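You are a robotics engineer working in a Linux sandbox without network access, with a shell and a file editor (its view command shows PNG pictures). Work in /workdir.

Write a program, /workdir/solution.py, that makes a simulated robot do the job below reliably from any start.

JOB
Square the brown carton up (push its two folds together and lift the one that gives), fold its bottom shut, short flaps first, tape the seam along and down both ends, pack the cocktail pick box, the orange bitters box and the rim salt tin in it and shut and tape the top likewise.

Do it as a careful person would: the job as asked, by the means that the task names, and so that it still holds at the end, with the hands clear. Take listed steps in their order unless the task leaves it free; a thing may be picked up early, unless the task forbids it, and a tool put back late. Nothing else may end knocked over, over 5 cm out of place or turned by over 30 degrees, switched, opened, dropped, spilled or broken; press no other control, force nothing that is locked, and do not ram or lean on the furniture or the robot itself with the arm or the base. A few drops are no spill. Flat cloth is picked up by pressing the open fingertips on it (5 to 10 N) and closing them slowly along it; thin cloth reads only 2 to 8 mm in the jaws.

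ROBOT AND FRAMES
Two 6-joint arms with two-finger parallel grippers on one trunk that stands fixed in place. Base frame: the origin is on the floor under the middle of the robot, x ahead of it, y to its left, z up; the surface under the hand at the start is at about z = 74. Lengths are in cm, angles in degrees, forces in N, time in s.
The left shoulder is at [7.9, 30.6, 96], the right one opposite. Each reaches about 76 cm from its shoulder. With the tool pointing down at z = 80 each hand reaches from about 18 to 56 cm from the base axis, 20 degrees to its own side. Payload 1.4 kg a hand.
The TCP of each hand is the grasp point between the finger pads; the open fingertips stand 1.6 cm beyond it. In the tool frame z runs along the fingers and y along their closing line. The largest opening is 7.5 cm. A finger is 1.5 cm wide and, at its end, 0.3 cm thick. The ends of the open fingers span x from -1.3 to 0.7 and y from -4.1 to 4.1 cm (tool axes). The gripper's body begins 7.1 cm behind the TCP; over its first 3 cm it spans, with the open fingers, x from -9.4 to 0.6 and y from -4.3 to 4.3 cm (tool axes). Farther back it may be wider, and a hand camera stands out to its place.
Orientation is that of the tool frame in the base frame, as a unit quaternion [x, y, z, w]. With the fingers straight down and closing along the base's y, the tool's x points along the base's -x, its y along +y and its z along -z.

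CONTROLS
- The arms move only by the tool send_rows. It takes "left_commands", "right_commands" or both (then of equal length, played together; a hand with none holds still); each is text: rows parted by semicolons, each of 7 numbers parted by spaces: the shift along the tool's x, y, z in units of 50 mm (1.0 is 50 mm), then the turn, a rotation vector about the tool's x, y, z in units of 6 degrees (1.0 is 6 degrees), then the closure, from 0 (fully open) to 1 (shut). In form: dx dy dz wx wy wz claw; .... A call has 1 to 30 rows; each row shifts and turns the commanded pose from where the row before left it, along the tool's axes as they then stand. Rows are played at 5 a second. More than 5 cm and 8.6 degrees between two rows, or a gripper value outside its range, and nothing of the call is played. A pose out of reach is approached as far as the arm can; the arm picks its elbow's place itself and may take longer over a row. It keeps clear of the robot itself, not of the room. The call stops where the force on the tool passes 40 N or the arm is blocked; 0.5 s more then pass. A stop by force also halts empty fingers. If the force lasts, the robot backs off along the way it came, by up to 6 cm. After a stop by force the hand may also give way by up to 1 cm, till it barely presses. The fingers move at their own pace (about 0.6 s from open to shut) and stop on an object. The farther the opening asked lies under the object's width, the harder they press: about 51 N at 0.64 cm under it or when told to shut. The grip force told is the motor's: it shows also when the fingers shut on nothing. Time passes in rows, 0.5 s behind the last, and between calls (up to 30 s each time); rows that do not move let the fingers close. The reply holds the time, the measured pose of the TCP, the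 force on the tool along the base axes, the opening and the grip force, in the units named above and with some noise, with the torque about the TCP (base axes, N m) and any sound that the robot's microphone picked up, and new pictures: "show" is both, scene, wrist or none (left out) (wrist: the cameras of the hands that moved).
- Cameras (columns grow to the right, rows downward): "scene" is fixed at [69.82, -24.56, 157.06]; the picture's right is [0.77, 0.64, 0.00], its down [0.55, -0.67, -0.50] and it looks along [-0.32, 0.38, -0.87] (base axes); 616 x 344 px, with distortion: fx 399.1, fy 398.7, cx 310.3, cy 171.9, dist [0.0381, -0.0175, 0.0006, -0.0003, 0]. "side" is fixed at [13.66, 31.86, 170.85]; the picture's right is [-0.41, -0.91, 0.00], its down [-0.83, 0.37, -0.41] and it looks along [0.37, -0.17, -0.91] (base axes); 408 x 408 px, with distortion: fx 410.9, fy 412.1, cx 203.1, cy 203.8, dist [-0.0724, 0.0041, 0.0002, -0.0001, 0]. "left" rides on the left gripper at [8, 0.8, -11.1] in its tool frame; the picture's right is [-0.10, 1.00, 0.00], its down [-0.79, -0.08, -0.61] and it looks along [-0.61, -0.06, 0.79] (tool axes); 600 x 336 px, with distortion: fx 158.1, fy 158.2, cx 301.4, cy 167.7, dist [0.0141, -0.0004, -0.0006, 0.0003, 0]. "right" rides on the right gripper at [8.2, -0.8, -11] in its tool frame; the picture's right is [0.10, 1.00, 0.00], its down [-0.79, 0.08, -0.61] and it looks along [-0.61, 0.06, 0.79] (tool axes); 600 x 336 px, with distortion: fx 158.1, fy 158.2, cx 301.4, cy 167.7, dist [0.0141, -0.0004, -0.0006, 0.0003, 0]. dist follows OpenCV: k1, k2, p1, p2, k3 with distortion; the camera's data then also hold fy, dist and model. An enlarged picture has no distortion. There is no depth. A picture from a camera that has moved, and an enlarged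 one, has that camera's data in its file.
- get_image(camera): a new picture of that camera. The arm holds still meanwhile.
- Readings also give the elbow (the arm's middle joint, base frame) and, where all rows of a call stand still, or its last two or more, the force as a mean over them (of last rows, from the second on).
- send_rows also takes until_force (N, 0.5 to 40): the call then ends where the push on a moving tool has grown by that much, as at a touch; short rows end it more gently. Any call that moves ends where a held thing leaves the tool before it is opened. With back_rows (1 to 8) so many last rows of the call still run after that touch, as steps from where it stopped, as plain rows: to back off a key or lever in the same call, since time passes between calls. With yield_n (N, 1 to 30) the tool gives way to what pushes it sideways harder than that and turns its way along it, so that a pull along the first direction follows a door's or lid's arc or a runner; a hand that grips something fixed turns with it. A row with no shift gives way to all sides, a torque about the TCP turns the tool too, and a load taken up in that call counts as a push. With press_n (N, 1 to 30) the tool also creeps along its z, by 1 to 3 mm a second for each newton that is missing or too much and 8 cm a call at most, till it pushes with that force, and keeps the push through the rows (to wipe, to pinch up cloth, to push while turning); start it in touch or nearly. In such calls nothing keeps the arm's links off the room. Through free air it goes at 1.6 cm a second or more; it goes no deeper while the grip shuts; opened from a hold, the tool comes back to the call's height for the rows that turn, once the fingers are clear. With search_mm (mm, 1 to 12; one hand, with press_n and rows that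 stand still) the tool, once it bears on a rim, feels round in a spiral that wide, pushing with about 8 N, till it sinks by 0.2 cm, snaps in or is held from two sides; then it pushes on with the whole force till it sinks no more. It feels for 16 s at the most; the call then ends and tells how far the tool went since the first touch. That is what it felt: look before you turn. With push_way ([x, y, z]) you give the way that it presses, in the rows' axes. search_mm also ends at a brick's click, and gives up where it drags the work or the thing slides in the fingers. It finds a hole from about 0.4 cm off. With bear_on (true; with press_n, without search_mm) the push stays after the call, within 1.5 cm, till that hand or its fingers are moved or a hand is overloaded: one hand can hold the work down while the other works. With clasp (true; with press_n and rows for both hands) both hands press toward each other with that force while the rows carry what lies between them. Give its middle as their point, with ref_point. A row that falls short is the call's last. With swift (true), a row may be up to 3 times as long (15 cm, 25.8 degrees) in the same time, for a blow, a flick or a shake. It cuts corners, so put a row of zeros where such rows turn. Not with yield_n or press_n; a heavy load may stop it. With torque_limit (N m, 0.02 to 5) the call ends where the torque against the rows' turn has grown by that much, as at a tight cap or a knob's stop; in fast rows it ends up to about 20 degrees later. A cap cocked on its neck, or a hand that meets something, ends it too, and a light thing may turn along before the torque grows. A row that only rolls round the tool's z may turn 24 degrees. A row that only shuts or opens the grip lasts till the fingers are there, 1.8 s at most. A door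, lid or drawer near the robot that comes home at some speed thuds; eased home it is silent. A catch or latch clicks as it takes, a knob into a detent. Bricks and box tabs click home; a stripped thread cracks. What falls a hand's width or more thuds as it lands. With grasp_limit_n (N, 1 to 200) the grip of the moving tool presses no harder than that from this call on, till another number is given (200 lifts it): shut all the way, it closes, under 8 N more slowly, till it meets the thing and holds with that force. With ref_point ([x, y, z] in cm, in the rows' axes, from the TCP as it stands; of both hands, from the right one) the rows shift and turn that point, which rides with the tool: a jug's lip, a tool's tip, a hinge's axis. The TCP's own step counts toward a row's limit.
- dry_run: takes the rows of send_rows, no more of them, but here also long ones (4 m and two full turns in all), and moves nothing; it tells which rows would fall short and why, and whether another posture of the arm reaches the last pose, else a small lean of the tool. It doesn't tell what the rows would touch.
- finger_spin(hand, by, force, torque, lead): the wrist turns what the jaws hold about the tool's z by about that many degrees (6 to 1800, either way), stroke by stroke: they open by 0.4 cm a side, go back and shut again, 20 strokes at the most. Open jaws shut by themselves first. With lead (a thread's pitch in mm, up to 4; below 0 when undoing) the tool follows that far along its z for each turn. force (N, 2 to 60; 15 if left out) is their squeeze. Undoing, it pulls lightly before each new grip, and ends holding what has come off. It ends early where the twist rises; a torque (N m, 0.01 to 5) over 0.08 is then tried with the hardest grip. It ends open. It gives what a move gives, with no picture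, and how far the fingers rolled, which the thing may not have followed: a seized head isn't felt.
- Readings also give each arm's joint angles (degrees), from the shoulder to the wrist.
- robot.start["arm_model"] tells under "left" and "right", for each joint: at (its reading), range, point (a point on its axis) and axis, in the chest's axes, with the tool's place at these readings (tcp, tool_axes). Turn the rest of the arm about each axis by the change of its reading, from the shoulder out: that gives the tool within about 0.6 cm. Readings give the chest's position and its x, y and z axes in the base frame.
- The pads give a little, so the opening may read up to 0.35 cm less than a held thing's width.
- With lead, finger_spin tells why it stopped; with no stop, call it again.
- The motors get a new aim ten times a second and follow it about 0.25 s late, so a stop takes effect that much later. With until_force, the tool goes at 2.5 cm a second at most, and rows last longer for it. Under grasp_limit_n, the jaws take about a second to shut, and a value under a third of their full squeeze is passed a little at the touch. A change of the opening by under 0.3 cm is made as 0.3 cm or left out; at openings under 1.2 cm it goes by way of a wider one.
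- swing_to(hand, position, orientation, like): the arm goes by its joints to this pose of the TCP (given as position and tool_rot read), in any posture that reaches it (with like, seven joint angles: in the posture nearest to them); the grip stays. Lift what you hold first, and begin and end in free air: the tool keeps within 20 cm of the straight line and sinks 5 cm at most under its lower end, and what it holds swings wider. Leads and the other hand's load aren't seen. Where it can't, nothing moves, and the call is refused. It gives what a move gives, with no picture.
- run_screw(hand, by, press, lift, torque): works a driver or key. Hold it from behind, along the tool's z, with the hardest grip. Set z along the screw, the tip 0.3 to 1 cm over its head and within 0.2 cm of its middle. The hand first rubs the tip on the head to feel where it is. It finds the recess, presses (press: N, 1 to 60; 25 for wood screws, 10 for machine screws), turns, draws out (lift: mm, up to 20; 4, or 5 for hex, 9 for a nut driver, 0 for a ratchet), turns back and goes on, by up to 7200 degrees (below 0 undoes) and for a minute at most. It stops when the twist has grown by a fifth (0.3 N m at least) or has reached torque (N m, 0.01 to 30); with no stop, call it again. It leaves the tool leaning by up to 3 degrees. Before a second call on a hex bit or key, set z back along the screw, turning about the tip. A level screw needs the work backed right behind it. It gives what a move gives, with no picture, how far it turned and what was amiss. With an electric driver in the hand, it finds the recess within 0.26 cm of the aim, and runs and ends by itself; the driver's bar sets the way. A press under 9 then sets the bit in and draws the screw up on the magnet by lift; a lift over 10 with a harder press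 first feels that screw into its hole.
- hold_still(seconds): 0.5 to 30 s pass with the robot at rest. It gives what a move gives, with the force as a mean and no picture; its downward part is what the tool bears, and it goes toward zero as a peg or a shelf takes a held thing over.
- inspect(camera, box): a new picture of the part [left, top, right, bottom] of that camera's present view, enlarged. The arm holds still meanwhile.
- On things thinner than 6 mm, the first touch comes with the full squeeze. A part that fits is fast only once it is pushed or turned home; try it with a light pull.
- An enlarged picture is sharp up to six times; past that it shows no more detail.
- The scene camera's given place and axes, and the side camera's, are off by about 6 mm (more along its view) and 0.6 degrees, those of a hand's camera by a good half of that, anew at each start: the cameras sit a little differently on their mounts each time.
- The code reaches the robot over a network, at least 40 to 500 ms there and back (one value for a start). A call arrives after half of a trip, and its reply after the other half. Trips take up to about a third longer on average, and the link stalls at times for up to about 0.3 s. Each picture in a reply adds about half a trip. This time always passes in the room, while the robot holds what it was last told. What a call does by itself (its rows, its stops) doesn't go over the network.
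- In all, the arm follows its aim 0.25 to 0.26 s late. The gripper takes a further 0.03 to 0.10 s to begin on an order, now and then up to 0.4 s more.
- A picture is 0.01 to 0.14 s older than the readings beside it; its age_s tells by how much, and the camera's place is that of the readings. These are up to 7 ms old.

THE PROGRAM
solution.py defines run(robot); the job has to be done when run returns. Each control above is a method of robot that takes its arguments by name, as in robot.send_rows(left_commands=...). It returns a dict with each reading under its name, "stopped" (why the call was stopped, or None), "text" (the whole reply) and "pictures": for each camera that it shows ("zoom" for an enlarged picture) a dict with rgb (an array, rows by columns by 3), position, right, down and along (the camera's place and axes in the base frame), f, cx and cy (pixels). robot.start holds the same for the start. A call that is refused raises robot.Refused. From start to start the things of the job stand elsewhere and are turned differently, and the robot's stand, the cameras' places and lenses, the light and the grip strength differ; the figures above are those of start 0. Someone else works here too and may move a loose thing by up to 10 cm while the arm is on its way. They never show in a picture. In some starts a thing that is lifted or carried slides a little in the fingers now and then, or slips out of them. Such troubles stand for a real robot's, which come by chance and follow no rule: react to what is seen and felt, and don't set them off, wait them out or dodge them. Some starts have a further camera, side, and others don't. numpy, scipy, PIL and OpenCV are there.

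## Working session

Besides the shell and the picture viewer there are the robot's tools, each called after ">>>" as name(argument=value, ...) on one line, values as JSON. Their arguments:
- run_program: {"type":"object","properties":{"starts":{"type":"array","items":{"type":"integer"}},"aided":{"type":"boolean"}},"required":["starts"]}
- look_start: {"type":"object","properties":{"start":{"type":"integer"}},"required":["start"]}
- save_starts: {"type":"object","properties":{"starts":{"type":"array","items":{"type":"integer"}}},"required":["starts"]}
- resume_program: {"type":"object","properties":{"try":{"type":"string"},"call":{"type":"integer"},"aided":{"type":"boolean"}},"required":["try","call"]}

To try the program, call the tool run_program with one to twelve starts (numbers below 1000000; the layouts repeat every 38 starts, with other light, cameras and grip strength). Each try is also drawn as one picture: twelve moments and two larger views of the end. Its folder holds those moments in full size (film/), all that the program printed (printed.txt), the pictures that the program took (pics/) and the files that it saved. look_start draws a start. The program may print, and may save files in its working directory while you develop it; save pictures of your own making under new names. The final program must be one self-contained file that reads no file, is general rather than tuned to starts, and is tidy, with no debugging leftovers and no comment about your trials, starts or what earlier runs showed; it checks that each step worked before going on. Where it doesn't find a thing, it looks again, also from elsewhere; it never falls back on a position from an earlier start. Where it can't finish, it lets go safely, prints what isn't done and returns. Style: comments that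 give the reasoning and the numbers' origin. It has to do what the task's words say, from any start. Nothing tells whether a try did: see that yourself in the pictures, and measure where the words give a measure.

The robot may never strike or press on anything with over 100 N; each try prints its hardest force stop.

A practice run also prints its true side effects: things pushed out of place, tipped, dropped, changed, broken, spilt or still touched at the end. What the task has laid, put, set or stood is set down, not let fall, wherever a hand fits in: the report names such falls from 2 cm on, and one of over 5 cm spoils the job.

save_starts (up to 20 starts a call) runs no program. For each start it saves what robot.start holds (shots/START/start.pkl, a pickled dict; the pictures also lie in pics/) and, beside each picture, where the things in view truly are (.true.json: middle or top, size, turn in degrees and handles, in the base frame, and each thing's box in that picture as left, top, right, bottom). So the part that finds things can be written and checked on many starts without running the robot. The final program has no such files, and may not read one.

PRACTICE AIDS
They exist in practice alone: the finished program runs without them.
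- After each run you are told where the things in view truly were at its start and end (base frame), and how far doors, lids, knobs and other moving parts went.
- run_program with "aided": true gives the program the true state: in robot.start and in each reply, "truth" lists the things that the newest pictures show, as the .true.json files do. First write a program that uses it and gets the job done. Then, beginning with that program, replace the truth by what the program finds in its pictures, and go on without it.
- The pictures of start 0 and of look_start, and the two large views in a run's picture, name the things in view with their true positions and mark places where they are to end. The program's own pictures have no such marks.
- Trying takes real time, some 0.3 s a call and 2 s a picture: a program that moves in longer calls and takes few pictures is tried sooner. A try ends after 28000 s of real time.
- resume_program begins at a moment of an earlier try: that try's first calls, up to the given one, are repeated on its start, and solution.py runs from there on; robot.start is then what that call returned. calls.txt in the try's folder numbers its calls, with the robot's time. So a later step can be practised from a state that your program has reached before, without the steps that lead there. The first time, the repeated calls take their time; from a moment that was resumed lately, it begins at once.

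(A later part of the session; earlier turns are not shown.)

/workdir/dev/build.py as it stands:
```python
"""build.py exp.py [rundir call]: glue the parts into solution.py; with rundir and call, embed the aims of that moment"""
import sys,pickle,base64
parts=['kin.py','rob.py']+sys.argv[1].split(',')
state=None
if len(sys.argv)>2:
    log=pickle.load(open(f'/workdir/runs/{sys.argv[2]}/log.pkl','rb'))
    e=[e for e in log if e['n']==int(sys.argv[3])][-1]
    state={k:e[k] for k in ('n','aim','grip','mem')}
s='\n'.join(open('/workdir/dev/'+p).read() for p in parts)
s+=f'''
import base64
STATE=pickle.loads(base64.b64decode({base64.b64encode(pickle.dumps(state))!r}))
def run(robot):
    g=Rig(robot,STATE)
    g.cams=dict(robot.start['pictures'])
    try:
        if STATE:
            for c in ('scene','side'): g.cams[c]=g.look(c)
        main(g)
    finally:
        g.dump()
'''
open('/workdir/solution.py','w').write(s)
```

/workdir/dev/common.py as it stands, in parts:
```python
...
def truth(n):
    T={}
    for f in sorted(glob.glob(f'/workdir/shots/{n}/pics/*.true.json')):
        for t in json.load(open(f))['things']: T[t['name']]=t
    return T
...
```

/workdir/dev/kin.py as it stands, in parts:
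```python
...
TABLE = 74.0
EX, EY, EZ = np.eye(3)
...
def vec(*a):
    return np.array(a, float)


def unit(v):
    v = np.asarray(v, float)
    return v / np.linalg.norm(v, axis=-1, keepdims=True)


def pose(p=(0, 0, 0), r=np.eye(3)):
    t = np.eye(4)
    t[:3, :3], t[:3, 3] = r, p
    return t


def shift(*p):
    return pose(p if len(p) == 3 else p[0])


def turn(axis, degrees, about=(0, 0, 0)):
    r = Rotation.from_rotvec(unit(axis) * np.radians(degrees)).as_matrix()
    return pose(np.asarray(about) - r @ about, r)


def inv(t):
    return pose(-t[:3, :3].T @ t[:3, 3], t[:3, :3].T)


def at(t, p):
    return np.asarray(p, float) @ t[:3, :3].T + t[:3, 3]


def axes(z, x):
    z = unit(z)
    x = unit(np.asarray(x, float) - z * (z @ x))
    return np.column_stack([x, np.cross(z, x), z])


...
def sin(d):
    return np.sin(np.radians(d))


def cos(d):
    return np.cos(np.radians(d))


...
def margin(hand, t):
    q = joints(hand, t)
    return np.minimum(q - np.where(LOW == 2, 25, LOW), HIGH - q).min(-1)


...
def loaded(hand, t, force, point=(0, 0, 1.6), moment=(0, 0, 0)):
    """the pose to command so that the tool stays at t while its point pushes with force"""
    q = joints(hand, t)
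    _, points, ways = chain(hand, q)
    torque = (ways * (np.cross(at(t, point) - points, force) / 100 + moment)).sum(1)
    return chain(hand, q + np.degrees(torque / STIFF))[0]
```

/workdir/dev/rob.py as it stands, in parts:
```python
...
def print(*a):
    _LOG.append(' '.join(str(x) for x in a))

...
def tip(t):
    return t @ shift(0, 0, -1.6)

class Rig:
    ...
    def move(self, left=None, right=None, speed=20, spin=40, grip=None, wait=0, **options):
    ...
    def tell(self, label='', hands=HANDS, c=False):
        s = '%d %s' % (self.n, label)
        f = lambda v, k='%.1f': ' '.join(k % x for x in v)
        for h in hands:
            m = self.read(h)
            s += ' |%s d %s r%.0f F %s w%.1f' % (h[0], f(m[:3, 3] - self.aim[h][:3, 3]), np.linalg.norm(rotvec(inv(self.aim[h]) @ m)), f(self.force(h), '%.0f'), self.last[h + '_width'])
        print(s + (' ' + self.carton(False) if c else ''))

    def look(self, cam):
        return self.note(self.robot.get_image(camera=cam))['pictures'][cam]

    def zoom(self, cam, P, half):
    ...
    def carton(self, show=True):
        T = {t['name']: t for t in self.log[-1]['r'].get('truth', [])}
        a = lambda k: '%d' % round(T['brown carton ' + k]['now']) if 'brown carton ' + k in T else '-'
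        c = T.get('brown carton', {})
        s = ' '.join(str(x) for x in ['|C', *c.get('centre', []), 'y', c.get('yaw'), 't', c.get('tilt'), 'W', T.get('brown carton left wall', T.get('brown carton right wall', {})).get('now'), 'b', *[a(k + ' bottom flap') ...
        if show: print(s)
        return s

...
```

View /workdir/start0/pics/000_scene.png

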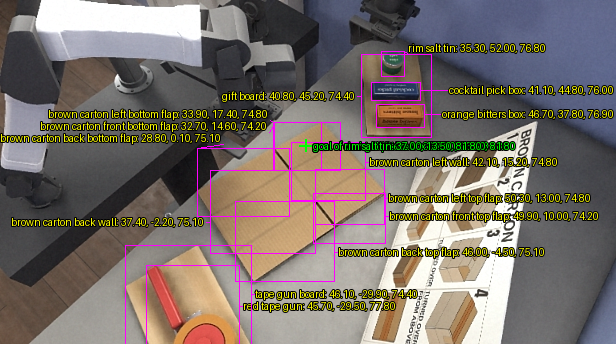

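```bash
cd /workdir; ls view pics runs/011_start21 runs/011_start21/film; cat runs/011_start21/log.txt; python3 -c "
import sys; sys.path.insert(0,'dev')
from common import *
for k,v in truth(21).items(): print(k,{a:b for a,b in v.items() if a not in('name','box')})
"
```

```text
pics:

runs/011_start21:
calls.txt
film
film.png
log.pkl
log.txt
pics
printed.txt
solution.py

runs/011_start21/film:
00_10s.png
01_12s.png
02_12s.png
03_17s.png
04_23s.png
05_23s.png
06_28s.png
07_28s.png
08_34s.png
09_58s.png
10_58s.png
11_59s.png

view:
p.png
scenes0.png
scenes12.png
scenes24.png
z21.png
z4.png
10 a20 |l d -0.0 1.7 -1.0 r6 F -1 6 -1 w0.0 |r d -0.2 -1.1 -0.8 r4 F 2 -6 -1 w0.0 |C 35.1 13.1 74.9 y -90.0 t 4 W 10.4 b 0 0 0 0 t 0 0 0 0
11 a35 |l d -0.0 1.5 -0.8 r5 F -0 8 3 w0.0 |r d -0.4 -1.7 -1.2 r5 F 0 -11 1 w0.0 |C 35.1 13.4 75.7 y -90.0 t 8 W 10.4 b 0 0 0 0 t 0 0 0 0
12 a50 |l d -0.2 1.1 -0.6 r4 F 0 4 2 w0.0 |r d -0.2 -1.0 -0.8 r3 F -0 -4 -2 w0.0 |C 35.1 13.3 74.6 y -90.0 t 2 W 40.5 b 0 0 0 0 t 0 0 0 0
13 a70 |l d -0.2 0.9 -0.5 r4 F -1 4 4 w0.0 |r d -0.2 -0.6 -0.3 r1 F -1 -3 0 w0.0 |C 35.1 13.2 74.4 y -91.0 t 1 W 65.4 b 0 0 0 0 t 0 0 0 0
14 a90 |l d -0.1 0.7 -0.5 r3 F -1 2 -1 w0.0 |r d -0.2 -0.2 0.0 r0 F -2 -3 -1 w0.0 |C 35.1 13.0 74.3 y -91.0 t 1 W 89.4 b 0 0 0 0 t 0 0 0 0
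15 a100 |l d -0.2 0.6 -0.6 r3 F -0 2 -3 w0.0 |r d -0.2 -0.3 -0.0 r0 F -2 -3 -0 w0.0 |C 35.0 12.8 76.0 y -91.0 t 10 W 99.3 b 0 0 0 0 t 0 0 0 0
16 a110 |l d 0.0 0.6 -0.6 r2 F 1 2 -3 w0.0 |r d -0.2 -0.3 -0.1 r1 F 0 -1 1 w0.0 |C 35.2 12.3 77.7 y -91.0 t 20 W 109.7 b 0 0 0 0 t 0 0 0 0
17 a120 |l d -0.1 0.5 -0.6 r2 F 0 1 -2 w0.0 |r d -0.2 -0.3 -0.3 r1 F 1 -0 -0 w0.0 |C 35.2 11.4 79.4 y -91.0 t 30 W 120.6 b 0 0 0 0 t 0 0 0 0
18 a130 |l d -0.1 0.4 -0.4 r2 F 1 2 -1 w0.0 |r d -0.2 -0.4 -0.3 r1 F -1 -2 -2 w0.0 |C 35.2 10.3 80.9 y -91.0 t 40 W 131.4 b 0 0 0 0 t 0 0 0 0
19 a130 |l d -0.0 0.1 -0.1 r0 F -0 1 -0 w0.0 |r d -0.0 -0.1 -0.0 r0 F 2 -0 0 w0.0 |C 35.1 10.5 80.8 y -92.0 t 40 W 129.4 b 0 0 0 0 t 0 0 0 0
20 a120 |l d -0.1 0.0 0.1 r1 F 0 1 0 w0.0 |r d -0.1 -0.0 -0.0 r0 F 1 0 0 w0.0 |C 35.1 11.6 79.4 y -92.0 t 30 W 119.7 b 0 0 0 0 t 0 0 0 0
21 a110 |l d 0.1 0.2 0.1 r1 F -0 1 1 w0.0 |r d -0.1 -0.0 0.0 r0 F 0 -0 2 w0.0 |C 35.2 12.4 77.8 y -92.0 t 20 W 109.5 b 0 0 0 0 t 0 0 0 0
22 a100 |l d 0.0 0.1 -0.0 r1 F 0 0 0 w0.0 |r d -0.1 0.0 0.1 r1 F 1 0 0 w0.0 |C 35.2 12.7 75.9 y -92.0 t 10 W 99.4 b 0 0 0 0 t 0 0 0 0
23 a90 |l d -0.0 0.0 0.1 r0 F -2 1 4 w0.0 |r d -0.1 0.1 0.1 r1 F 2 1 0 w0.0 |C 35.2 12.8 74.2 y -92.0 t 0 W 90.0 b 0 0 0 0 t 0 0 0 0
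|C 35.2 12.8 74.2 y -92.0 t 0 W 76.6 b 0 0 0 - t 0 0 0 0
|C 35.2 12.8 74.2 y -92.0 t 0 W 76.6 b 0 0 0 - t 0 0 0 0
brown carton {'centre': [34.8, 12.3, 74.2], 'size': [21.0, 10.1, 0.4], 'yaw': -90.0, 'tilt': 0, 'foot_top_z': [74.0, 74.3]}
cocktail pick box {'centre': [43.9, 40.0, 76.0], 'size': [12.0, 4.5, 2.2], 'yaw': -80.0, 'tilt': 0, 'foot_top_z': [74.9, 77.1]}
brown carton inside {'top': [30.3, 12.3, 81.8], 'size': [19.8, 13.8], 'yaw': -90.0}
orange bitters box {'centre': [52.8, 41.5, 76.9], 'size': [11.0, 4.0, 4.0], 'yaw': -80.0, 'tilt': 0, 'foot_top_z': [74.9, 78.9]}
rim salt tin {'centre': [34.7, 38.4, 76.8], 'size': [5.5, 5.5, 3.8], 'yaw': -80.0, 'tilt': 0, 'foot_top_z': [74.9, 78.7]}
brown carton back bottom flap {'centre': [25.9, -2.7, 75.1], 'handles': [[22.9, -6.1, 75.1]], 'moves': 'turns', 'axis': [0.0, -1.0, 0.0], 'pivot': [29.7, -2.7, 75.1], 'now': 0.0, 'shut_open': [90.0, 0.0]}
brown carton back wall {'centre': [34.8, -2.7, 75.1], 'moves': 'turns', 'axis': [-1.0, 0.0, 0.0], 'pivot': [34.8, -13.2, 74.9], 'now': 178.0, 'shut_open': [90.0, 0.0]}
brown carton front bottom flap {'centre': [25.9, 12.3, 74.2], 'handles': [[22.9, 15.7, 74.2]], 'moves': 'turns', 'axis': [0.0, 1.0, 0.0], 'pivot': [29.7, 12.3, 74.2], 'now': 0.0, 'shut_open': [90.0, 0.0]}
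brown carton left bottom flap {'centre': [26.3, 15.3, 74.8], 'handles': [[23.3, 12.9, 74.9]], 'moves': 'turns', 'axis': [0.0, -1.0, 0.03], 'pivot': [30.1, 15.3, 74.8], 'now': 0.0, 'shut_open': [90.0, 0.0]}
brown carton left wall {'centre': [34.8, 15.3, 74.8], 'moves': 'turns', 'axis': [-1.0, 0.0, 0.0], 'pivot': [34.8, 7.8, 74.9], 'now': 2.0, 'shut_open': [90.0, 0.0]}
brown carton back top flap {'centre': [43.7, -2.7, 75.1], 'handles': [[46.7, -2.7, 75.1]], 'moves': 'turns', 'axis': [0.0, 1.0, 0.0], 'pivot': [39.9, -2.7, 75.1], 'now': 0.0, 'shut_open': [90.0, 0.0]}
brown carton front top flap {'centre': [43.7, 12.3, 74.2], 'handles': [[46.7, 12.3, 74.2]], 'moves': 'turns', 'axis': [0.0, -1.0, 0.0], 'pivot': [39.9, 12.3, 74.2], 'now': 0.0, 'shut_open': [90.0, 0.0]}
brown carton left top flap {'centre': [43.3, 15.3, 74.8], 'handles': [[46.3, 15.3, 74.8]], 'moves': 'turns', 'axis': [0.0, 1.0, -0.03], 'pivot': [39.5, 15.3, 74.8], 'now': 0.0, 'shut_open': [90.0, 0.0]}
red tape gun {'centre': [37.3, -28.9, 77.8], 'size': [30.7, 12.5, 5.8], 'yaw': 0.0, 'tilt': 0, 'foot_top_z': [74.9, 80.7], 'handles': [[28.0, -30.6, 77.8]]}
tape gun board {'centre': [37.8, -29.2, 74.4], 'size': [16.0, 34.0, 0.9], 'yaw': -90.0, 'tilt': 0, 'foot_top_z': [74.0, 74.9]}
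gift board {'centre': [43.4, 39.9, 74.4], 'size': [16.0, 28.0, 0.9], 'yaw': -80.0, 'tilt': 0, 'foot_top_z': [74.0, 74.9]}
```

```bash
cd /workdir/dev; cat > s2.py <<'E'
from kin import *
np.set_printoptions(precision=0,suppress=True,linewidth=200)
def down(p, yaw=0, pitch=0, side=0):
    return pose(p, (turn(EZ, yaw) @ turn(EX, side) @ turn(EY, -pitch))[:3, :3] @ axes(-EZ, -EX))
def gun(s,z,psi):  # in seam frame x=travel
    return shift(s,0,z)@turn(EY,-psi)@pose((0,0,0),np.column_stack([-EZ,-EX,EY]))@shift(-14.1,5,0)
print(gun(0,0,-60)[:3,0])
path=[(-13,-4.5,8),(-11.75,0,8),(-10.5,1.25,0),(0,1.25,-25),(10.5,1.25,-55),(11.75,-4.5,-55),(12.5,-4.5,-25)]
P=np.array([gun(*p) for p in path])
for alpha in (0,15,25,35,45):
  for gx in (-9.3,-6):
    G=down((gx,-1.7,0),0,alpha)
    res=[]
    for cx in range(30,52,4):
      for cy in range(-12,17,4):
        for az in range(90,271,10):
            m=[margin('right',shift(cx,cy,h)@turn(EZ,az)@P@G).min() for h in (91.9,85)]
            res.append((min(m),cx,cy,az,*m))
    res.sort(reverse=True)
    print(alpha,gx,[np.array(r) for r in res[:3]], sum(r[0]>5 for r in res))
E
python3 s2.py
```

```text
[-1.  0. -1.]
0 -9.3 [array([-62.,  50.,  16., 160., -62., -62.]), array([-62.,  50.,  16., 150., -62., -62.]), array([-62.,  50.,  16., 140., -62., -62.])] 0
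0 -6 [array([-62.,  50.,  16., 160., -62., -62.]), array([-62.,  50.,  16., 150., -62., -62.]), array([-62.,  50.,  16., 140., -62., -62.])] 0
15 -9.3 [array([-21.,  38.,  -4., 180., -21., -21.]), array([-24.,  30., -12., 180., -24., -24.]), array([-24.,  30.,   0., 190., -24., -24.])] 0
15 -6 [array([-19.,  42., -12., 170., -16., -19.]), array([-22.,  34.,   4., 190., -22., -22.]), array([-22.,  30.,   0., 190., -22., -22.])] 0
25 -9.3 [array([-23.,  34.,  -4., 180., -23., -23.]), array([-25.,  38.,  -8., 170., -25., -25.]), array([-26.,  30., -12., 180., -26., -24.])] 0
25 -6 [array([-18.,  30.,   0., 190., -18., -18.]), array([-19.,  30., -12., 180., -19., -19.]), array([-21.,  34.,  -4., 180., -21., -21.])] 0
35 -9.3 [array([-30.,  30., -12., 180., -30., -21.]), array([-37.,  30.,   0., 180., -37., -37.]), array([-37.,  30.,   4., 180., -37., -37.])] 0
35 -6 [array([-22.,  30., -12., 180., -22., -18.]), array([-26.,  38.,  -8., 170., -26., -24.]), array([-27.,  42., -12., 160., -27., -26.])] 0
45 -9.3 [array([-40.,  30., -12., 120., -40., -40.]), array([-42.,  30., -12., 150., -42., -42.]), array([-46.,  30.,  -8., 150., -46., -46.])] 0
45 -6 [array([-29.,  30., -12., 180., -29., -20.]), array([-40.,  30.,   4., 180., -40., -40.]), array([-40.,  30.,  -8., 180., -40., -40.])] 0
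```

```bash
cd /workdir/dev; cat > e4.py <<'E'
def main(g):
    F = shift(35.1, 13.0, TABLE) @ turn(EZ, 0)
    def pair(th, f):
        a, b = max(th - 90, 0), min(th, 90)
        A = vec(0, -10.5 + 21 * cos(a), .35 + 21 * sin(a)); C = vec(0, -10.5 - 15 * cos(b), .35 + 15 * sin(b))
        way = F[:3, :3] @ unit(A - C)
        return (loaded('left', F @ tip(down(A + [0, .4, 0.1], side=-33 - min(th, 90) / 12)), -f * way), loaded('right', F @ tip(down(C + [0, -.2, -.1], side=33)), f * way))
    for th, f in [(140, 3), (147, 3), (154, 3)]:
        l, r = pair(th, f)
        g.move(left=l, right=r, speed=5, wait=1); g.tell('a%d' % th, c=1)
    g.zoom('scene',(35,10,88),22)
    for th, f in [(140, 1), (120, 0), (105, 0), (90, 0)]:
        l, r = pair(th, f)
        g.move(left=l, right=r, speed=5, wait=1); g.tell('a%d' % th, c=1)
    g.move(left=shift(0, 2, 1) @ l, right=shift(0, -6, 2) @ r, speed=5); g.carton()
    g.zoom('scene',(35,10,88),22)
E
python3 build.py e4.py 011_start21 18
```

```text
(no output)
```

>>> resume_program(try="011_start21", call=18, aided=true)

```text
start 21: the program ran to its end; ended at 45 s after 12 calls; force stops 0; side effects: none; picture: runs/012_start21/film.png
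truly, at the start (base frame, cm): brown carton middle [34.8, 12.3, 74.2], turned -90.0 degrees; cocktail pick box middle [43.9, 40.0, 76.0], turned -80.0 degrees; brown carton inside top [30.3, 12.3, 81.8], turned -90.0 degrees; orange bitters box middle [52.8, 41.5, 76.9], turned -80.0 degrees; rim salt tin middle [34.7, 38.4, 76.8], turned -80.0 degrees; brown carton back bottom flap middle [25.9, -2.7, 75.1], turned to 0.0 degrees (shut 90.0, open 0.0); brown carton back wall middle [34.8, -2.7, 75.1], turned to 178.0 degrees (shut 90.0, open 0.0); brown carton front bottom flap middle [25.9, 12.3, 74.2], turned to 0.0 degrees (shut 90.0, open 0.0); brown carton left bottom flap middle [26.3, 15.3, 74.8], turned to 0.0 degrees (shut 90.0, open 0.0); brown carton left wall middle [34.8, 15.3, 74.8], turned to 2.0 degrees (shut 90.0, open 0.0); brown carton back top flap middle [43.7, -2.7, 75.1], turned to 0.0 degrees (shut 90.0, open 0.0); brown carton front top flap middle [43.7, 12.3, 74.2], turned to 0.0 degrees (shut 90.0, open 0.0); brown carton left top flap middle [43.3, 15.3, 74.8], turned to 0.0 degrees (shut 90.0, open 0.0); red tape gun middle [37.3, -28.9, 77.8], turned 0.0 degrees; tape gun board middle [37.8, -29.2, 74.4], turned -90.0 degrees; gift board middle [43.4, 39.9, 74.4], turned -80.0 degrees
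truly, at the end (base frame, cm): brown carton middle [35.4, 12.6, 74.2], turned -92.0 degrees; cocktail pick box middle [43.9, 40.0, 76.0], turned -80.0 degrees; brown carton inside top [30.9, 12.7, 81.8], turned -92.0 degrees; orange bitters box middle [52.8, 41.5, 76.9], turned -80.0 degrees; rim salt tin middle [34.7, 38.4, 76.8], turned -80.0 degrees; brown carton left wall middle [35.7, 23.4, 81.9], turned to 91.2 degrees (shut 90.0, open 0.0); brown carton left bottom flap middle [27.2, 23.6, 81.9], turned to 0.0 degrees (shut 90.0, open 0.0); brown carton left top flap middle [44.2, 23.1, 81.9], turned to 0.0 degrees (shut 90.0, open 0.0); brown carton right wall middle [35.1, 2.0, 81.9], turned to 91.2 degrees (shut 90.0, open 0.0); brown carton right top flap middle [43.6, 1.8, 81.9], turned to -0.0 degrees (shut 90.0, open 0.0); brown carton right bottom flap middle [26.6, 2.3, 81.9], turned to -0.0 degrees (shut 90.0, open 0.0); gift board middle [43.4, 39.9, 74.4], turned -80.0 degrees; brown carton front bottom flap middle [26.5, 12.8, 74.2], turned to 0.0 degrees (shut 90.0, open 0.0); brown carton front top flap middle [44.2, 12.3, 74.2], turned to -0.0 degrees (shut 90.0, open 0.0); brown carton back wall middle [35.4, 12.9, 89.5], turned to 88.8 degrees (shut 90.0, open 0.0); brown carton back top flap middle [44.3, 12.6, 89.5], turned to 0.0 degrees (shut 90.0, open 0.0)
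truly, parts that move: brown carton back bottom flap turns from 90 (shut) to 0 (open) degrees: 0 at the start, 0 to 0 on the way, 0 at the end; brown carton back wall turns from 90 (shut) to 0 (open) degrees: 178 at the start, 45 to 178 on the way, 88.8 at the end; brown carton front bottom flap turns from 90 (shut) to 0 (open) degrees: 0 at the start, 0 to 0.1 on the way, 0 at the end; brown carton left bottom flap turns from 90 (shut) to 0 (open) degrees: 0 at the start, 0 to 0 on the way, 0 at the end; brown carton left wall turns from 90 (shut) to 0 (open) degrees: 2 at the start, 2 to 135 on the way, 91.2 at the end; brown carton back top flap turns from 90 (shut) to 0 (open) degrees: 0 at the start, 0 to 0 on the way, 0 at the end; brown carton front top flap turns from 90 (shut) to 0 (open) degrees: 0 at the start, 0 to 0 on the way, -0 at the end; brown carton left top flap turns from 90 (shut) to 0 (open) degrees: 0 at the start, 0 to 0 on the way, 0 at the end
```

```bash
cd /workdir/dev; ./F zoom 2; cat pics.py
```

```text
/workdir/runs/012_start21
21 a140 |l d -0.2 1.1 -1.0 r4 F -0 6 -2 w0.0 |r d -0.3 -1.2 -0.6 r3 F -1 -6 -0 w0.0 |C 35.3 10.0 81.8 y -91.0 t 47 W 135.0 b 0 0 0 0 t 0 0 0 0
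22 a147 |l d -0.2 2.0 -1.6 r7 F -0 11 -2 w0.0 |r d -0.4 -2.0 -0.7 r5 F -1 -13 4 w0.0 |C 35.3 9.5 82.2 y -92.0 t 51 W 135.0 b 0 0 0 0 t 0 0 0 0
23 a154 |l d -0.3 2.9 -1.9 r10 F -1 18 2 w0.0 |r d -0.5 -2.8 -1.0 r7 F 3 -17 10 w0.0 |C 35.3 9.0 82.6 y -92.0 t 54 W 135.0 b 0 0 0 0 t 0 0 0 0
25 a140 |l d -0.1 0.7 -0.5 r3 F -1 4 0 w0.0 |r d -0.2 -0.8 -0.3 r2 F -0 -3 2 w0.0 |C 35.2 10.1 82.0 y -92.0 t 49 W 135.0 b 0 0 0 0 t 0 0 0 0
26 a120 |l d -0.1 0.2 -0.2 r1 F -1 0 -1 w0.0 |r d 0.0 -0.1 -0.0 r1 F 3 2 1 w0.0 |C 35.3 11.8 79.2 y -91.0 t 29 W 118.7 b 0 0 0 0 t 0 0 0 0
27 a105 |l d -0.0 0.3 0.0 r1 F -0 -0 -0 w0.0 |r d -0.0 -0.1 0.0 r1 F 2 1 2 w0.0 |C 35.4 12.7 76.0 y -91.0 t 10 W 101.0 b 0 0 0 0 t 0 0 0 0
28 a90 |l d -0.2 0.3 0.2 r1 F 0 -1 1 w0.0 |r d -0.1 -0.1 0.0 r1 F 1 0 1 w0.0 |C 35.4 12.6 74.2 y -92.0 t 0 W 92.1 b 0 0 0 0 t 0 0 0 0
|C 35.4 12.6 74.2 y -92.0 t 0 W 91.2 b 0 0 0 - t 0 0 0 0
2
"""pics.py run pattern [cols] [from] [to] [scale]: contact sheet of a run's pictures"""
import sys,os
from common import *
run=sys.argv[1]
if run=='last': run=sorted(os.listdir('/workdir/runs'))[-1]
fs=sorted(f for p in sys.argv[2].split(',') for f in glob.glob(f'/workdir/runs/{run}/pics/*{p}*.png') if not os.path.basename(f).startswith('000'))
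a=sys.argv[3:]+[None]*4
cols=int(a[0] or 3); fs=fs[int(a[1] or 0):int(a[2] or 999)]; sc=float(a[3] or 1)
ims=[]
for f in fs:
    im=cv2.imread(f)[...,::-1].copy()
    if sc!=1: im=cv2.resize(im,None,fx=sc,fy=sc,interpolation=cv2.INTER_AREA)
    cv2.putText(im,os.path.basename(f)[:-4],(3,15),0,0.5,(255,255,0),1);ims.append(im)
save('p.png',grid(ims,cols));print(len(fs))
```

View /workdir/view/p.png

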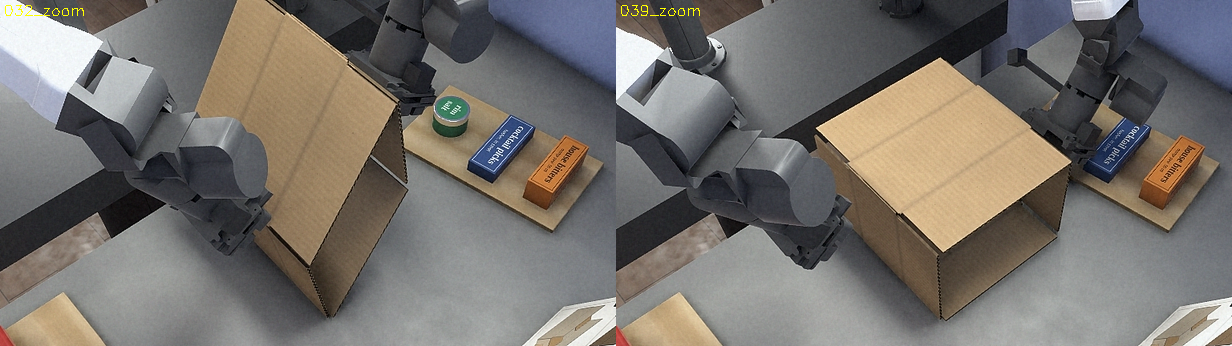

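```bash
cd /workdir/dev; tail -3 ../runs/012_start21/calls.txt; cat > e5.py <<'E'
def gunpose(g):
    t = g.truth['red tape gun']
    return '|G %s y %s t %s' % (t['centre'], t['yaw'], t['tilt'])
def main(g):
    g.move(left=tip(down((35, 27, 92), side=-30)), right=down((30, -25, 92)), grip={'right': 0})
    g.look('side'); g.look('scene')
    t = g.truth['red tape gun']
    G = shift(t['centre']) @ turn(EZ, t['yaw'])
    H = down((-8, -1.7, 0), 0, 10)
    g.move(right=[G @ shift(0, 0, 7) @ H, G @ H], speed=12)
    g.move(grip={'right': 1}, wait=5); g.tell('grip')
    g.move(right=shift(0, 0, 5) @ G @ H, left=tip(down((35.5, 23.9, 81), side=-30)), speed=8, wait=3); g.tell('lift'); print(gunpose(g))
    R = lambda x, y, yaw: shift(x, y, 82.5) @ turn(EZ, yaw) @ shift(-14.1, 5, 0) @ H
    g.move(right=[R(42, -12, 45), R(31, -3, 80)], wait=2); g.tell('near'); print(gunpose(g))
    g.look('right')
    g.zoom('scene', (33, -2, 82), 10)
    g.zoom('side', (33, -2, 82), 10)
E
python3 build.py e5.py 012_start21 30
```

```text
28 42.1 s send_rows
29 44.2 s send_rows
30 44.4 s inspect
```

>>> resume_program(try="012_start21", call=30, aided=true)

```text
start 21: the program ran to its end; ended at 59 s after 12 calls; force stops 0; side effects: tape gun is still touched; picture: runs/013_start21/film.png
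truly, at the start (base frame, cm): brown carton middle [34.8, 12.3, 74.2], turned -90.0 degrees; cocktail pick box middle [43.9, 40.0, 76.0], turned -80.0 degrees; brown carton inside top [30.3, 12.3, 81.8], turned -90.0 degrees; orange bitters box middle [52.8, 41.5, 76.9], turned -80.0 degrees; rim salt tin middle [34.7, 38.4, 76.8], turned -80.0 degrees; brown carton back bottom flap middle [25.9, -2.7, 75.1], turned to 0.0 degrees (shut 90.0, open 0.0); brown carton back wall middle [34.8, -2.7, 75.1], turned to 178.0 degrees (shut 90.0, open 0.0); brown carton front bottom flap middle [25.9, 12.3, 74.2], turned to 0.0 degrees (shut 90.0, open 0.0); brown carton left bottom flap middle [26.3, 15.3, 74.8], turned to 0.0 degrees (shut 90.0, open 0.0); brown carton left wall middle [34.8, 15.3, 74.8], turned to 2.0 degrees (shut 90.0, open 0.0); brown carton back top flap middle [43.7, -2.7, 75.1], turned to 0.0 degrees (shut 90.0, open 0.0); brown carton front top flap middle [43.7, 12.3, 74.2], turned to 0.0 degrees (shut 90.0, open 0.0); brown carton left top flap middle [43.3, 15.3, 74.8], turned to 0.0 degrees (shut 90.0, open 0.0); red tape gun middle [37.3, -28.9, 77.8], turned 0.0 degrees; tape gun board middle [37.8, -29.2, 74.4], turned -90.0 degrees; gift board middle [43.4, 39.9, 74.4], turned -80.0 degrees
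truly, at the end (base frame, cm): brown carton middle [35.4, 12.6, 74.2], turned -92.0 degrees; cocktail pick box middle [43.9, 40.0, 76.0], turned -80.0 degrees; orange bitters box middle [52.8, 41.5, 76.9], turned -80.0 degrees; rim salt tin middle [34.7, 38.4, 76.8], turned -80.0 degrees; brown carton left wall middle [35.7, 23.4, 81.9], turned to 91.2 degrees (shut 90.0, open 0.0); brown carton left bottom flap middle [27.2, 23.6, 81.9], turned to 0.0 degrees (shut 90.0, open 0.0); brown carton left top flap middle [44.2, 23.1, 81.9], turned to 0.0 degrees (shut 90.0, open 0.0); red tape gun middle [23.6, -16.6, 82.1], turned 78.0 degrees; brown carton back wall middle [35.4, 12.9, 89.5], turned to 88.8 degrees (shut 90.0, open 0.0); brown carton back bottom flap middle [26.5, 13.1, 89.5], turned to 0.0 degrees (shut 90.0, open 0.0); tape gun board middle [37.8, -29.2, 74.4], turned -90.0 degrees; brown carton back top flap middle [44.3, 12.6, 89.5], turned to 0.0 degrees (shut 90.0, open 0.0); brown carton front bottom flap middle [26.5, 12.8, 74.2], turned to 0.0 degrees (shut 90.0, open 0.0); brown carton front top flap middle [44.2, 12.3, 74.2], turned to -0.0 degrees (shut 90.0, open 0.0); gift board middle [43.4, 39.9, 74.4], turned -80.0 degrees; brown carton right wall middle [35.1, 2.0, 81.9], turned to 91.2 degrees (shut 90.0, open 0.0)
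truly, parts that move: brown carton back bottom flap turns from 90 (shut) to 0 (open) degrees: 0 at the start, 0 to 0 on the way, 0 at the end; brown carton back wall turns from 90 (shut) to 0 (open) degrees: 178 at the start, 45 to 178 on the way, 88.8 at the end; brown carton front bottom flap turns from 90 (shut) to 0 (open) degrees: 0 at the start, 0 to 0.1 on the way, 0 at the end; brown carton left bottom flap turns from 90 (shut) to 0 (open) degrees: 0 at the start, 0 to 0 on the way, 0 at the end; brown carton left wall turns from 90 (shut) to 0 (open) degrees: 2 at the start, 2 to 135 on the way, 91.2 at the end; brown carton back top flap turns from 90 (shut) to 0 (open) degrees: 0 at the start, 0 to 0 on the way, 0 at the end; brown carton front top flap turns from 90 (shut) to 0 (open) degrees: 0 at the start, 0 to 0 on the way, -0 at the end; brown carton left top flap turns from 90 (shut) to 0 (open) degrees: 0 at the start, 0 to 0 on the way, 0 at the end
```

```bash
cd /workdir/dev; ./F zoom,right,scene 2
```

```text
/workdir/runs/013_start21
37 grip |l d -0.1 0.0 -0.0 r0 F -1 1 -1 w0.0 |r d -0.4 0.0 -0.2 r0 F 2 0 2 w2.2
38 lift |l d -0.2 0.1 0.1 r0 F 0 -1 1 w0.0 |r d -1.0 -0.0 -0.2 r2 F 0 0 -6 w2.2
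|G [36.6, -29.3, 82.5] y -2.0 t 2
39 near |l d -0.2 0.1 0.1 r0 F 0 1 1 w0.0 |r d -0.2 -0.8 -0.1 r2 F -2 -1 -4 w2.2
|G [23.6, -16.6, 82.1] y 78.0 t 3
6
```

View /workdir/view/p.png

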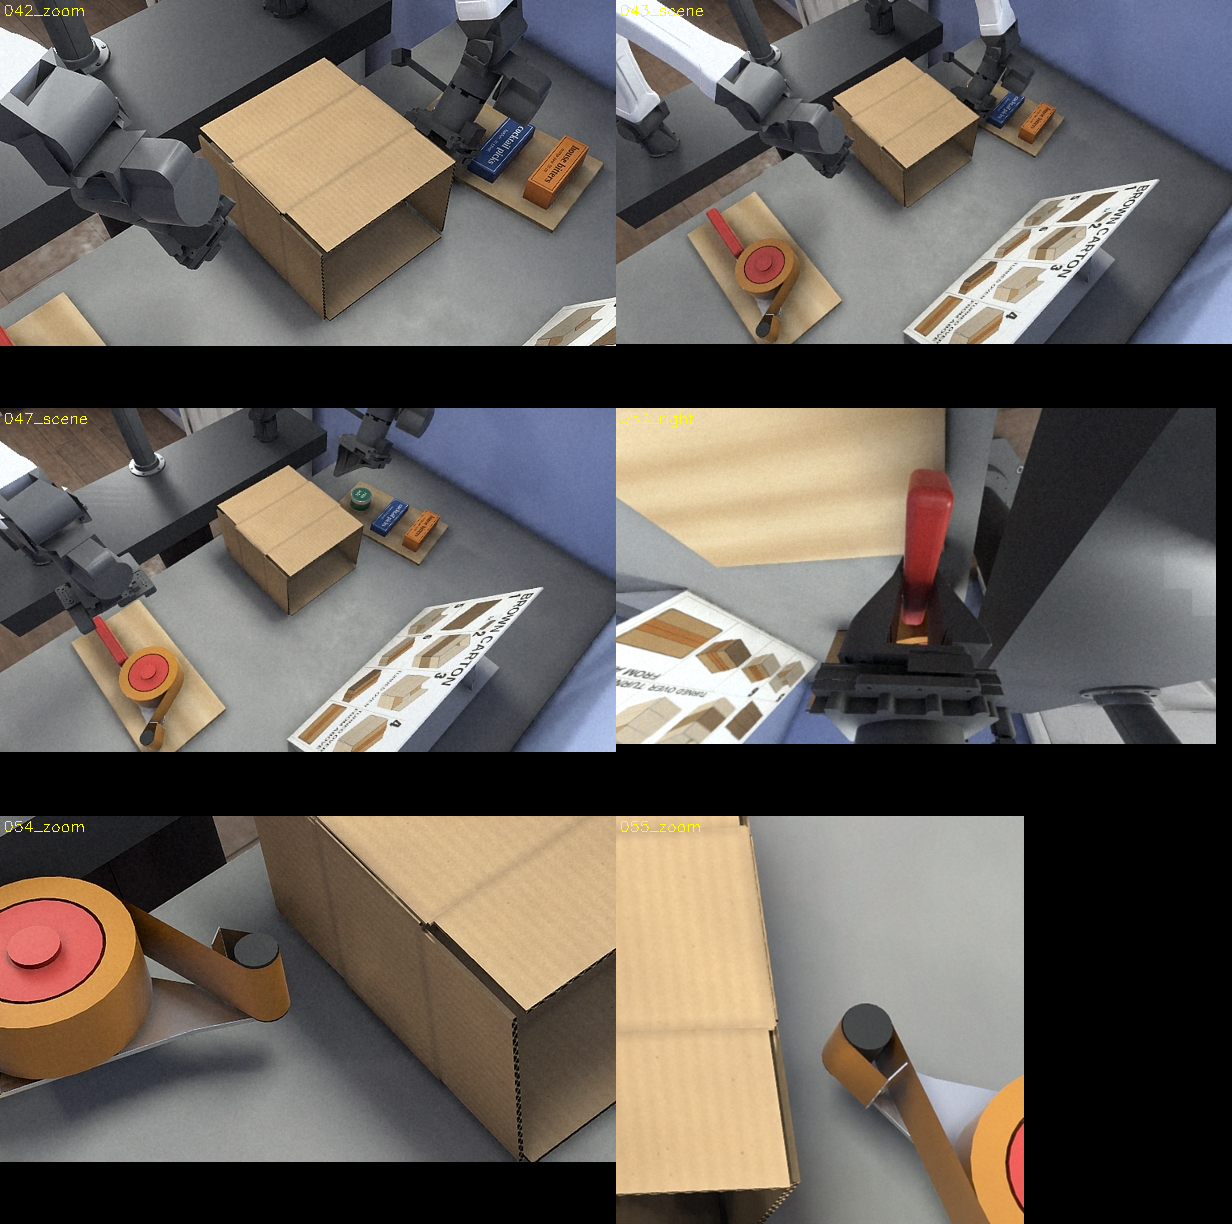

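```bash
cd /workdir/dev; cat >> rob.py <<'E'

def gunpose(g):
    t = g.truth['red tape gun']
    G = shift(t['centre']) @ turn(EZ, t['yaw'])
    return '|G %s y %s t %s roller %s' % (t['centre'], t['yaw'], t['tilt'], at(G, (14.1, -5, 0)))
E
cat > e6.py <<'E'
def main(g):
    H = down((-8, -1.7, 0), 0, 10)
    R = lambda x, y, yaw: shift(x, y, 82.5) @ turn(EZ, yaw) @ shift(-14.1, 5, 0) @ H
    def step(x, y, yaw, pic=1):
        r = g.move(right=R(x, y, yaw), speed=4, wait=1); g.tell('%s %s %s' % (x, y, yaw), c=1); print('   ', gunpose(g))
        if pic: g.zoom('scene', (36, -1, 82), 9)
    step(31, 1, 80, 0); step(31, 2, 80, 0); step(31, 3, 80); step(34, 3, 80, 0); step(38, 3, 80); step(38, -4, 80); step(44, -4, 80)
    print([k for k in g.truth if 'tape' in k])
E
python3 build.py e6.py 013_start21 42
```

```text
(no output)
```

>>> resume_program(try="013_start21", call=42, aided=true)

```text
start 21: the program ran to its end; ended at 74 s after 13 calls; force stops 0; side effects: tape gun is still touched; picture: runs/014_start21/film.png
truly, at the start (base frame, cm): brown carton middle [34.8, 12.3, 74.2], turned -90.0 degrees; cocktail pick box middle [43.9, 40.0, 76.0], turned -80.0 degrees; brown carton inside top [30.3, 12.3, 81.8], turned -90.0 degrees; orange bitters box middle [52.8, 41.5, 76.9], turned -80.0 degrees; rim salt tin middle [34.7, 38.4, 76.8], turned -80.0 degrees; brown carton back bottom flap middle [25.9, -2.7, 75.1], turned to 0.0 degrees (shut 90.0, open 0.0); brown carton back wall middle [34.8, -2.7, 75.1], turned to 178.0 degrees (shut 90.0, open 0.0); brown carton front bottom flap middle [25.9, 12.3, 74.2], turned to 0.0 degrees (shut 90.0, open 0.0); brown carton left bottom flap middle [26.3, 15.3, 74.8], turned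 to 0.0 degrees (shut 90.0, open 0.0); brown carton left wall middle [34.8, 15.3, 74.8], turned to 2.0 degrees (shut 90.0, open 0.0); brown carton back top flap middle [43.7, -2.7, 75.1], turned to 0.0 degrees (shut 90.0, open 0.0); brown carton front top flap middle [43.7, 12.3, 74.2], turned to 0.0 degrees (shut 90.0, open 0.0); brown carton left top flap middle [43.3, 15.3, 74.8], turned to 0.0 degrees (shut 90.0, open 0.0); red tape gun middle [37.3, -28.9, 77.8], turned 0.0 degrees; tape gun board middle [37.8, -29.2, 74.4], turned -90.0 degrees; gift board middle [43.4, 39.9, 74.4], turned -80.0 degrees
truly, at the end (base frame, cm): brown carton middle [36.3, 13.1, 74.2], turned -88.0 degrees; cocktail pick box middle [43.9, 40.0, 76.0], turned -80.0 degrees; orange bitters box middle [52.8, 41.5, 76.9], turned -80.0 degrees; rim salt tin middle [34.7, 38.4, 76.8], turned -80.0 degrees; brown carton left wall middle [35.9, 24.0, 81.9], turned to 91.2 degrees (shut 90.0, open 0.0); brown carton left bottom flap middle [27.4, 23.6, 81.9], turned to 0.0 degrees (shut 90.0, open 0.0); tape gun board middle [37.8, -29.2, 74.4], turned -90.0 degrees; brown carton left top flap middle [44.4, 24.3, 81.9], turned to 0.0 degrees (shut 90.0, open 0.0); red tape gun middle [36.6, -17.3, 82.0], turned 78.0 degrees; brown carton back wall middle [36.3, 13.4, 89.5], turned to 88.8 degrees (shut 90.0, open 0.0); brown carton back bottom flap middle [27.4, 13.1, 89.5], turned to 0.0 degrees (shut 90.0, open 0.0); brown carton front bottom flap middle [27.4, 12.7, 74.2], turned to 0.0 degrees (shut 90.0, open 0.0); brown carton back top flap middle [45.2, 13.8, 89.5], turned to 0.0 degrees (shut 90.0, open 0.0); brown carton front top flap middle [45.2, 13.5, 74.2], turned to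 0.0 degrees (shut 90.0, open 0.0); gift board middle [43.4, 39.9, 74.4], turned -80.0 degrees; brown carton right wall middle [36.8, 2.6, 81.9], turned to 91.2 degrees (shut 90.0, open 0.0)
truly, parts that move: brown carton back bottom flap turns from 90 (shut) to 0 (open) degrees: 0 at the start, 0 to 0 on the way, 0 at the end; brown carton back wall turns from 90 (shut) to 0 (open) degrees: 178 at the start, 86.6 to 178 on the way, 88.8 at the end; brown carton front bottom flap turns from 90 (shut) to 0 (open) degrees: 0 at the start, 0 to 0 on the way, 0 at the end; brown carton left bottom flap turns from 90 (shut) to 0 (open) degrees: 0 at the start, 0 to 0 on the way, 0 at the end; brown carton left wall turns from 90 (shut) to 0 (open) degrees: 2 at the start, 2 to 93.4 on the way, 91.2 at the end; brown carton back top flap turns from 90 (shut) to 0 (open) degrees: 0 at the start, 0 to 0 on the way, 0 at the end; brown carton front top flap turns from 90 (shut) to 0 (open) degrees: 0 at the start, 0 to 0 on the way, 0 at the end; brown carton left top flap turns from 90 (shut) to 0 (open) degrees: 0 at the start, 0 to 0 on the way, 0 at the end
```

```bash
cd /workdir/dev; ./F zoom 2 1
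```

```text
/workdir/runs/014_start21
45 31 1 80 |l d -0.2 0.1 0.1 r0 F 0 0 1 w0.0 |r d -0.4 -0.5 -0.1 r2 F -1 -1 -4 w2.2 |C 35.4 12.6 74.2 y -92.0 t 0 W 91.2 b 0 - 0 0 t 0 - 0 0
    |G [23.3, -12.3, 82.1] y 78.0 t 3 roller [31.12  0.45 82.1 ]
46 31 2 80 |l d -0.2 0.1 0.1 r0 F 0 0 1 w0.0 |r d -0.5 -0.8 -0.2 r2 F -2 -2 -4 w2.2 |C 35.4 13.1 74.2 y -92.0 t 0 W 91.2 b 0 - 0 0 t 0 - 0 0
    |G [23.3, -11.5, 82.0] y 78.0 t 3 roller [31.12  1.25 82.  ]
47 31 3 80 |l d -0.2 0.2 -0.1 r1 F -2 1 1 w0.0 |r d -0.7 -1.3 -0.1 r3 F -1 -3 -4 w2.2 |C 35.4 13.1 74.2 y -93.0 t 0 W 93.0 b 0 - 0 0 t 0 - 0 0
    |G [23.3, -11.1, 82.0] y 77.0 t 4 roller [31.34  1.51 82.  ]
49 34 3 80 |l d -0.2 0.3 -0.1 r1 F -2 2 1 w0.0 |r d -0.8 -1.4 -0.2 r4 F -3 -2 -3 w2.2 |C 35.4 13.1 74.2 y -93.0 t 0 W 93.2 b 0 - 0 0 t 0 - 0 0
    |G [26.1, -11.2, 81.8] y 77.0 t 5 roller [34.14  1.41 81.8 ]
50 38 3 80 |l d -0.2 0.3 -0.1 r1 F -2 0 1 w0.0 |r d -0.5 -1.3 -0.1 r4 F -2 -2 -4 w2.2 |C 36.3 13.1 74.2 y -88.0 t 0 W 93.4 b 0 0 0 0 t 0 - 0 0
    |G [30.4, -11.1, 81.9] y 77.0 t 5 roller [38.44  1.51 81.9 ]
52 38 -4 80 |l d -0.2 0.3 -0.1 r1 F -2 -0 1 w0.0 |r d -0.3 -0.6 -0.1 r2 F 3 1 -4 w2.2 |C 36.3 13.1 74.2 y -88.0 t 0 W 91.2 b 0 - 0 0 t 0 - 0 0
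    |G [30.5, -17.4, 82.1] y 78.0 t 4 roller [38.32 -4.65 82.1 ]
54 44 -4 80 |l d -0.2 0.3 -0.1 r1 F -2 -1 1 w0.0 |r d -0.2 -0.5 -0.2 r2 F -3 1 -4 w2.2 |C 36.3 13.1 74.2 y -88.0 t 0 W 91.2 b 0 - 0 0 t 0 - 0 0
    |G [36.6, -17.3, 82.0] y 78.0 t 4 roller [44.42 -4.55 82.  ]
['red tape gun', 'tape gun board']
4
```

View /workdir/view/p.png

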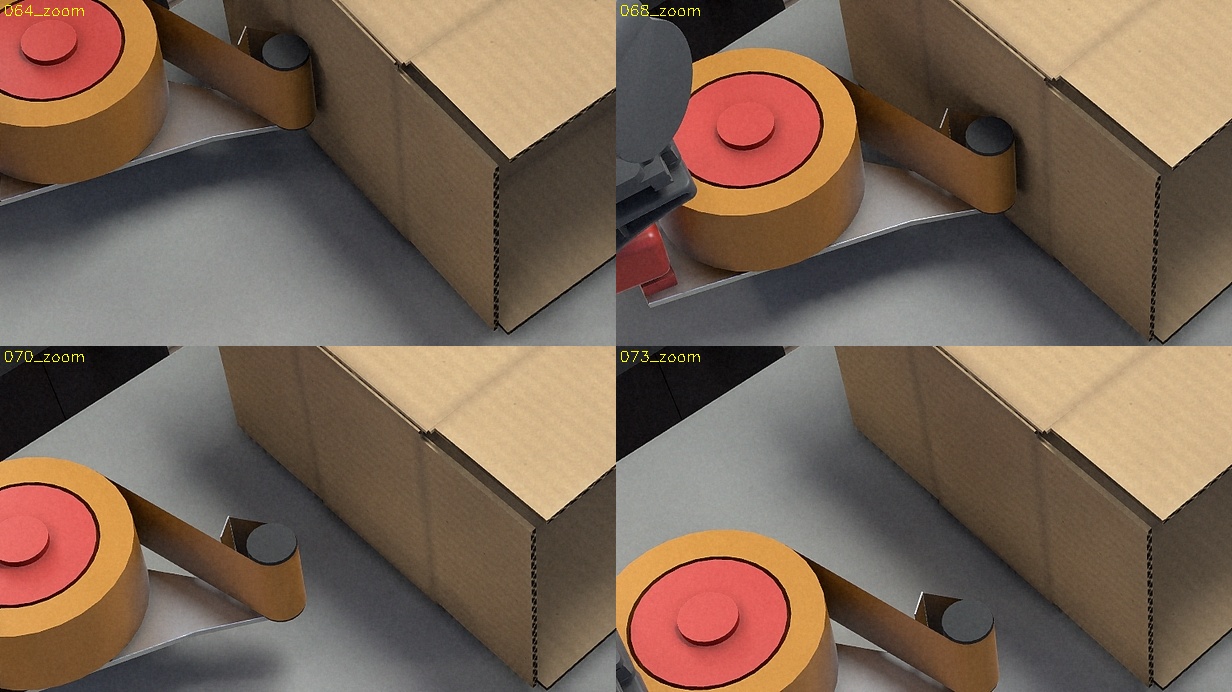

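```bash
cd /workdir/dev; cat > e6.py <<'E'
def main(g):
    H = down((-8, -1.7, 0), 0, 10)
    P = at(inv(H), (14.1, -5, 0))
    R = lambda x, y, yaw: shift(x, y, 82.5) @ turn(EZ, yaw) @ turn(EY, -3) @ shift(-14.1, 5, 0) @ H
    Lp = tip(down((35.7, 23.7, 82), side=-30))
    def step(x, y, yaw, f, pic=1):
        r = g.move(right=loaded('right', R(x, y, yaw), f * EY, P), left=loaded('left', Lp, -f * EY), speed=4, spin=15, wait=2); g.tell('%s %s %s' % (x, y, yaw), c=1); print('   ', gunpose(g))
        if pic: g.zoom('scene', (35, -1, 82), 7)
    for yaw, f in [(80, 8), (52, 3), (52, 8)]:
        step(34.5, -1, yaw, 0, 0); step(34.5, .8, yaw, f, 0); step(36.5, .8, yaw, f); step(38, -2, yaw, 0)
    print([k for k in g.truth if 'tape' in k])
E
python3 build.py e6.py 013_start21 42
```

```text
(no output)
```

>>> resume_program(try="013_start21", call=42, aided=true)

```text
start 21: the program ran to its end; ended at 87 s after 20 calls; force stops 0; side effects: tape gun is still touched; picture: runs/015_start21/film.png
truly, at the start (base frame, cm): brown carton middle [34.8, 12.3, 74.2], turned -90.0 degrees; cocktail pick box middle [43.9, 40.0, 76.0], turned -80.0 degrees; brown carton inside top [30.3, 12.3, 81.8], turned -90.0 degrees; orange bitters box middle [52.8, 41.5, 76.9], turned -80.0 degrees; rim salt tin middle [34.7, 38.4, 76.8], turned -80.0 degrees; brown carton back bottom flap middle [25.9, -2.7, 75.1], turned to 0.0 degrees (shut 90.0, open 0.0); brown carton back wall middle [34.8, -2.7, 75.1], turned to 178.0 degrees (shut 90.0, open 0.0); brown carton front bottom flap middle [25.9, 12.3, 74.2], turned to 0.0 degrees (shut 90.0, open 0.0); brown carton left bottom flap middle [26.3, 15.3, 74.8], turned to 0.0 degrees (shut 90.0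, open 0.0); brown carton left wall middle [34.8, 15.3, 74.8], turned to 2.0 degrees (shut 90.0, open 0.0); brown carton back top flap middle [43.7, -2.7, 75.1], turned to 0.0 degrees (shut 90.0, open 0.0); brown carton front top flap middle [43.7, 12.3, 74.2], turned to 0.0 degrees (shut 90.0, open 0.0); brown carton left top flap middle [43.3, 15.3, 74.8], turned to 0.0 degrees (shut 90.0, open 0.0); red tape gun middle [37.3, -28.9, 77.8], turned 0.0 degrees; tape gun board middle [37.8, -29.2, 74.4], turned -90.0 degrees; gift board middle [43.4, 39.9, 74.4], turned -80.0 degrees
truly, at the end (base frame, cm): brown carton middle [36.2, 13.2, 74.2], turned -87.0 degrees; cocktail pick box middle [43.9, 40.0, 76.0], turned -80.0 degrees; orange bitters box middle [52.8, 41.5, 76.9], turned -80.0 degrees; rim salt tin middle [34.7, 38.4, 76.8], turned -80.0 degrees; brown carton left wall middle [35.7, 24.0, 81.9], turned to 91.2 degrees (shut 90.0, open 0.0); brown carton left bottom flap middle [27.2, 23.7, 81.9], turned to 0.0 degrees (shut 90.0, open 0.0); brown carton left top flap middle [44.2, 24.4, 81.9], turned to 0.0 degrees (shut 90.0, open 0.0); red tape gun middle [25.3, -10.5, 81.3], turned 51.0 degrees; brown carton back wall middle [36.2, 13.5, 89.5], turned to 88.8 degrees (shut 90.0, open 0.0); brown carton back bottom flap middle [27.3, 13.1, 89.5], turned to 0.0 degrees (shut 90.0, open 0.0); brown carton back top flap middle [45.0, 13.9, 89.5], turned to 0.0 degrees (shut 90.0, open 0.0); gift board middle [43.4, 39.9, 74.4], turned -80.0 degrees; brown carton front bottom flap middle [27.3, 12.8, 74.2], turned to 0.0 degrees (shut 90.0, open 0.0); brown carton front top flap middle [45.1, 13.6, 74.2], turned to 0.0 degrees (shut 90.0, open 0.0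); tape gun board middle [37.8, -29.2, 74.4], turned -90.0 degrees; brown carton right bottom flap middle [28.2, 2.4, 81.9], turned to 0.7 degrees (shut 90.0, open 0.0)
truly, parts that move: brown carton back bottom flap turns from 90 (shut) to 0 (open) degrees: 0 at the start, 0 to 0 on the way, 0 at the end; brown carton back wall turns from 90 (shut) to 0 (open) degrees: 178 at the start, 87.5 to 178 on the way, 88.8 at the end; brown carton front bottom flap turns from 90 (shut) to 0 (open) degrees: 0 at the start, 0 to 0 on the way, 0 at the end; brown carton left bottom flap turns from 90 (shut) to 0 (open) degrees: 0 at the start, 0 to 0 on the way, 0 at the end; brown carton left wall turns from 90 (shut) to 0 (open) degrees: 2 at the start, 2 to 92.5 on the way, 91.2 at the end; brown carton back top flap turns from 90 (shut) to 0 (open) degrees: 0 at the start, 0 to 0 on the way, 0 at the end; brown carton front top flap turns from 90 (shut) to 0 (open) degrees: 0 at the start, 0 to 0 on the way, 0 at the end; brown carton left top flap turns from 90 (shut) to 0 (open) degrees: 0 at the start, 0 to 0 on the way, 0 at the end
```

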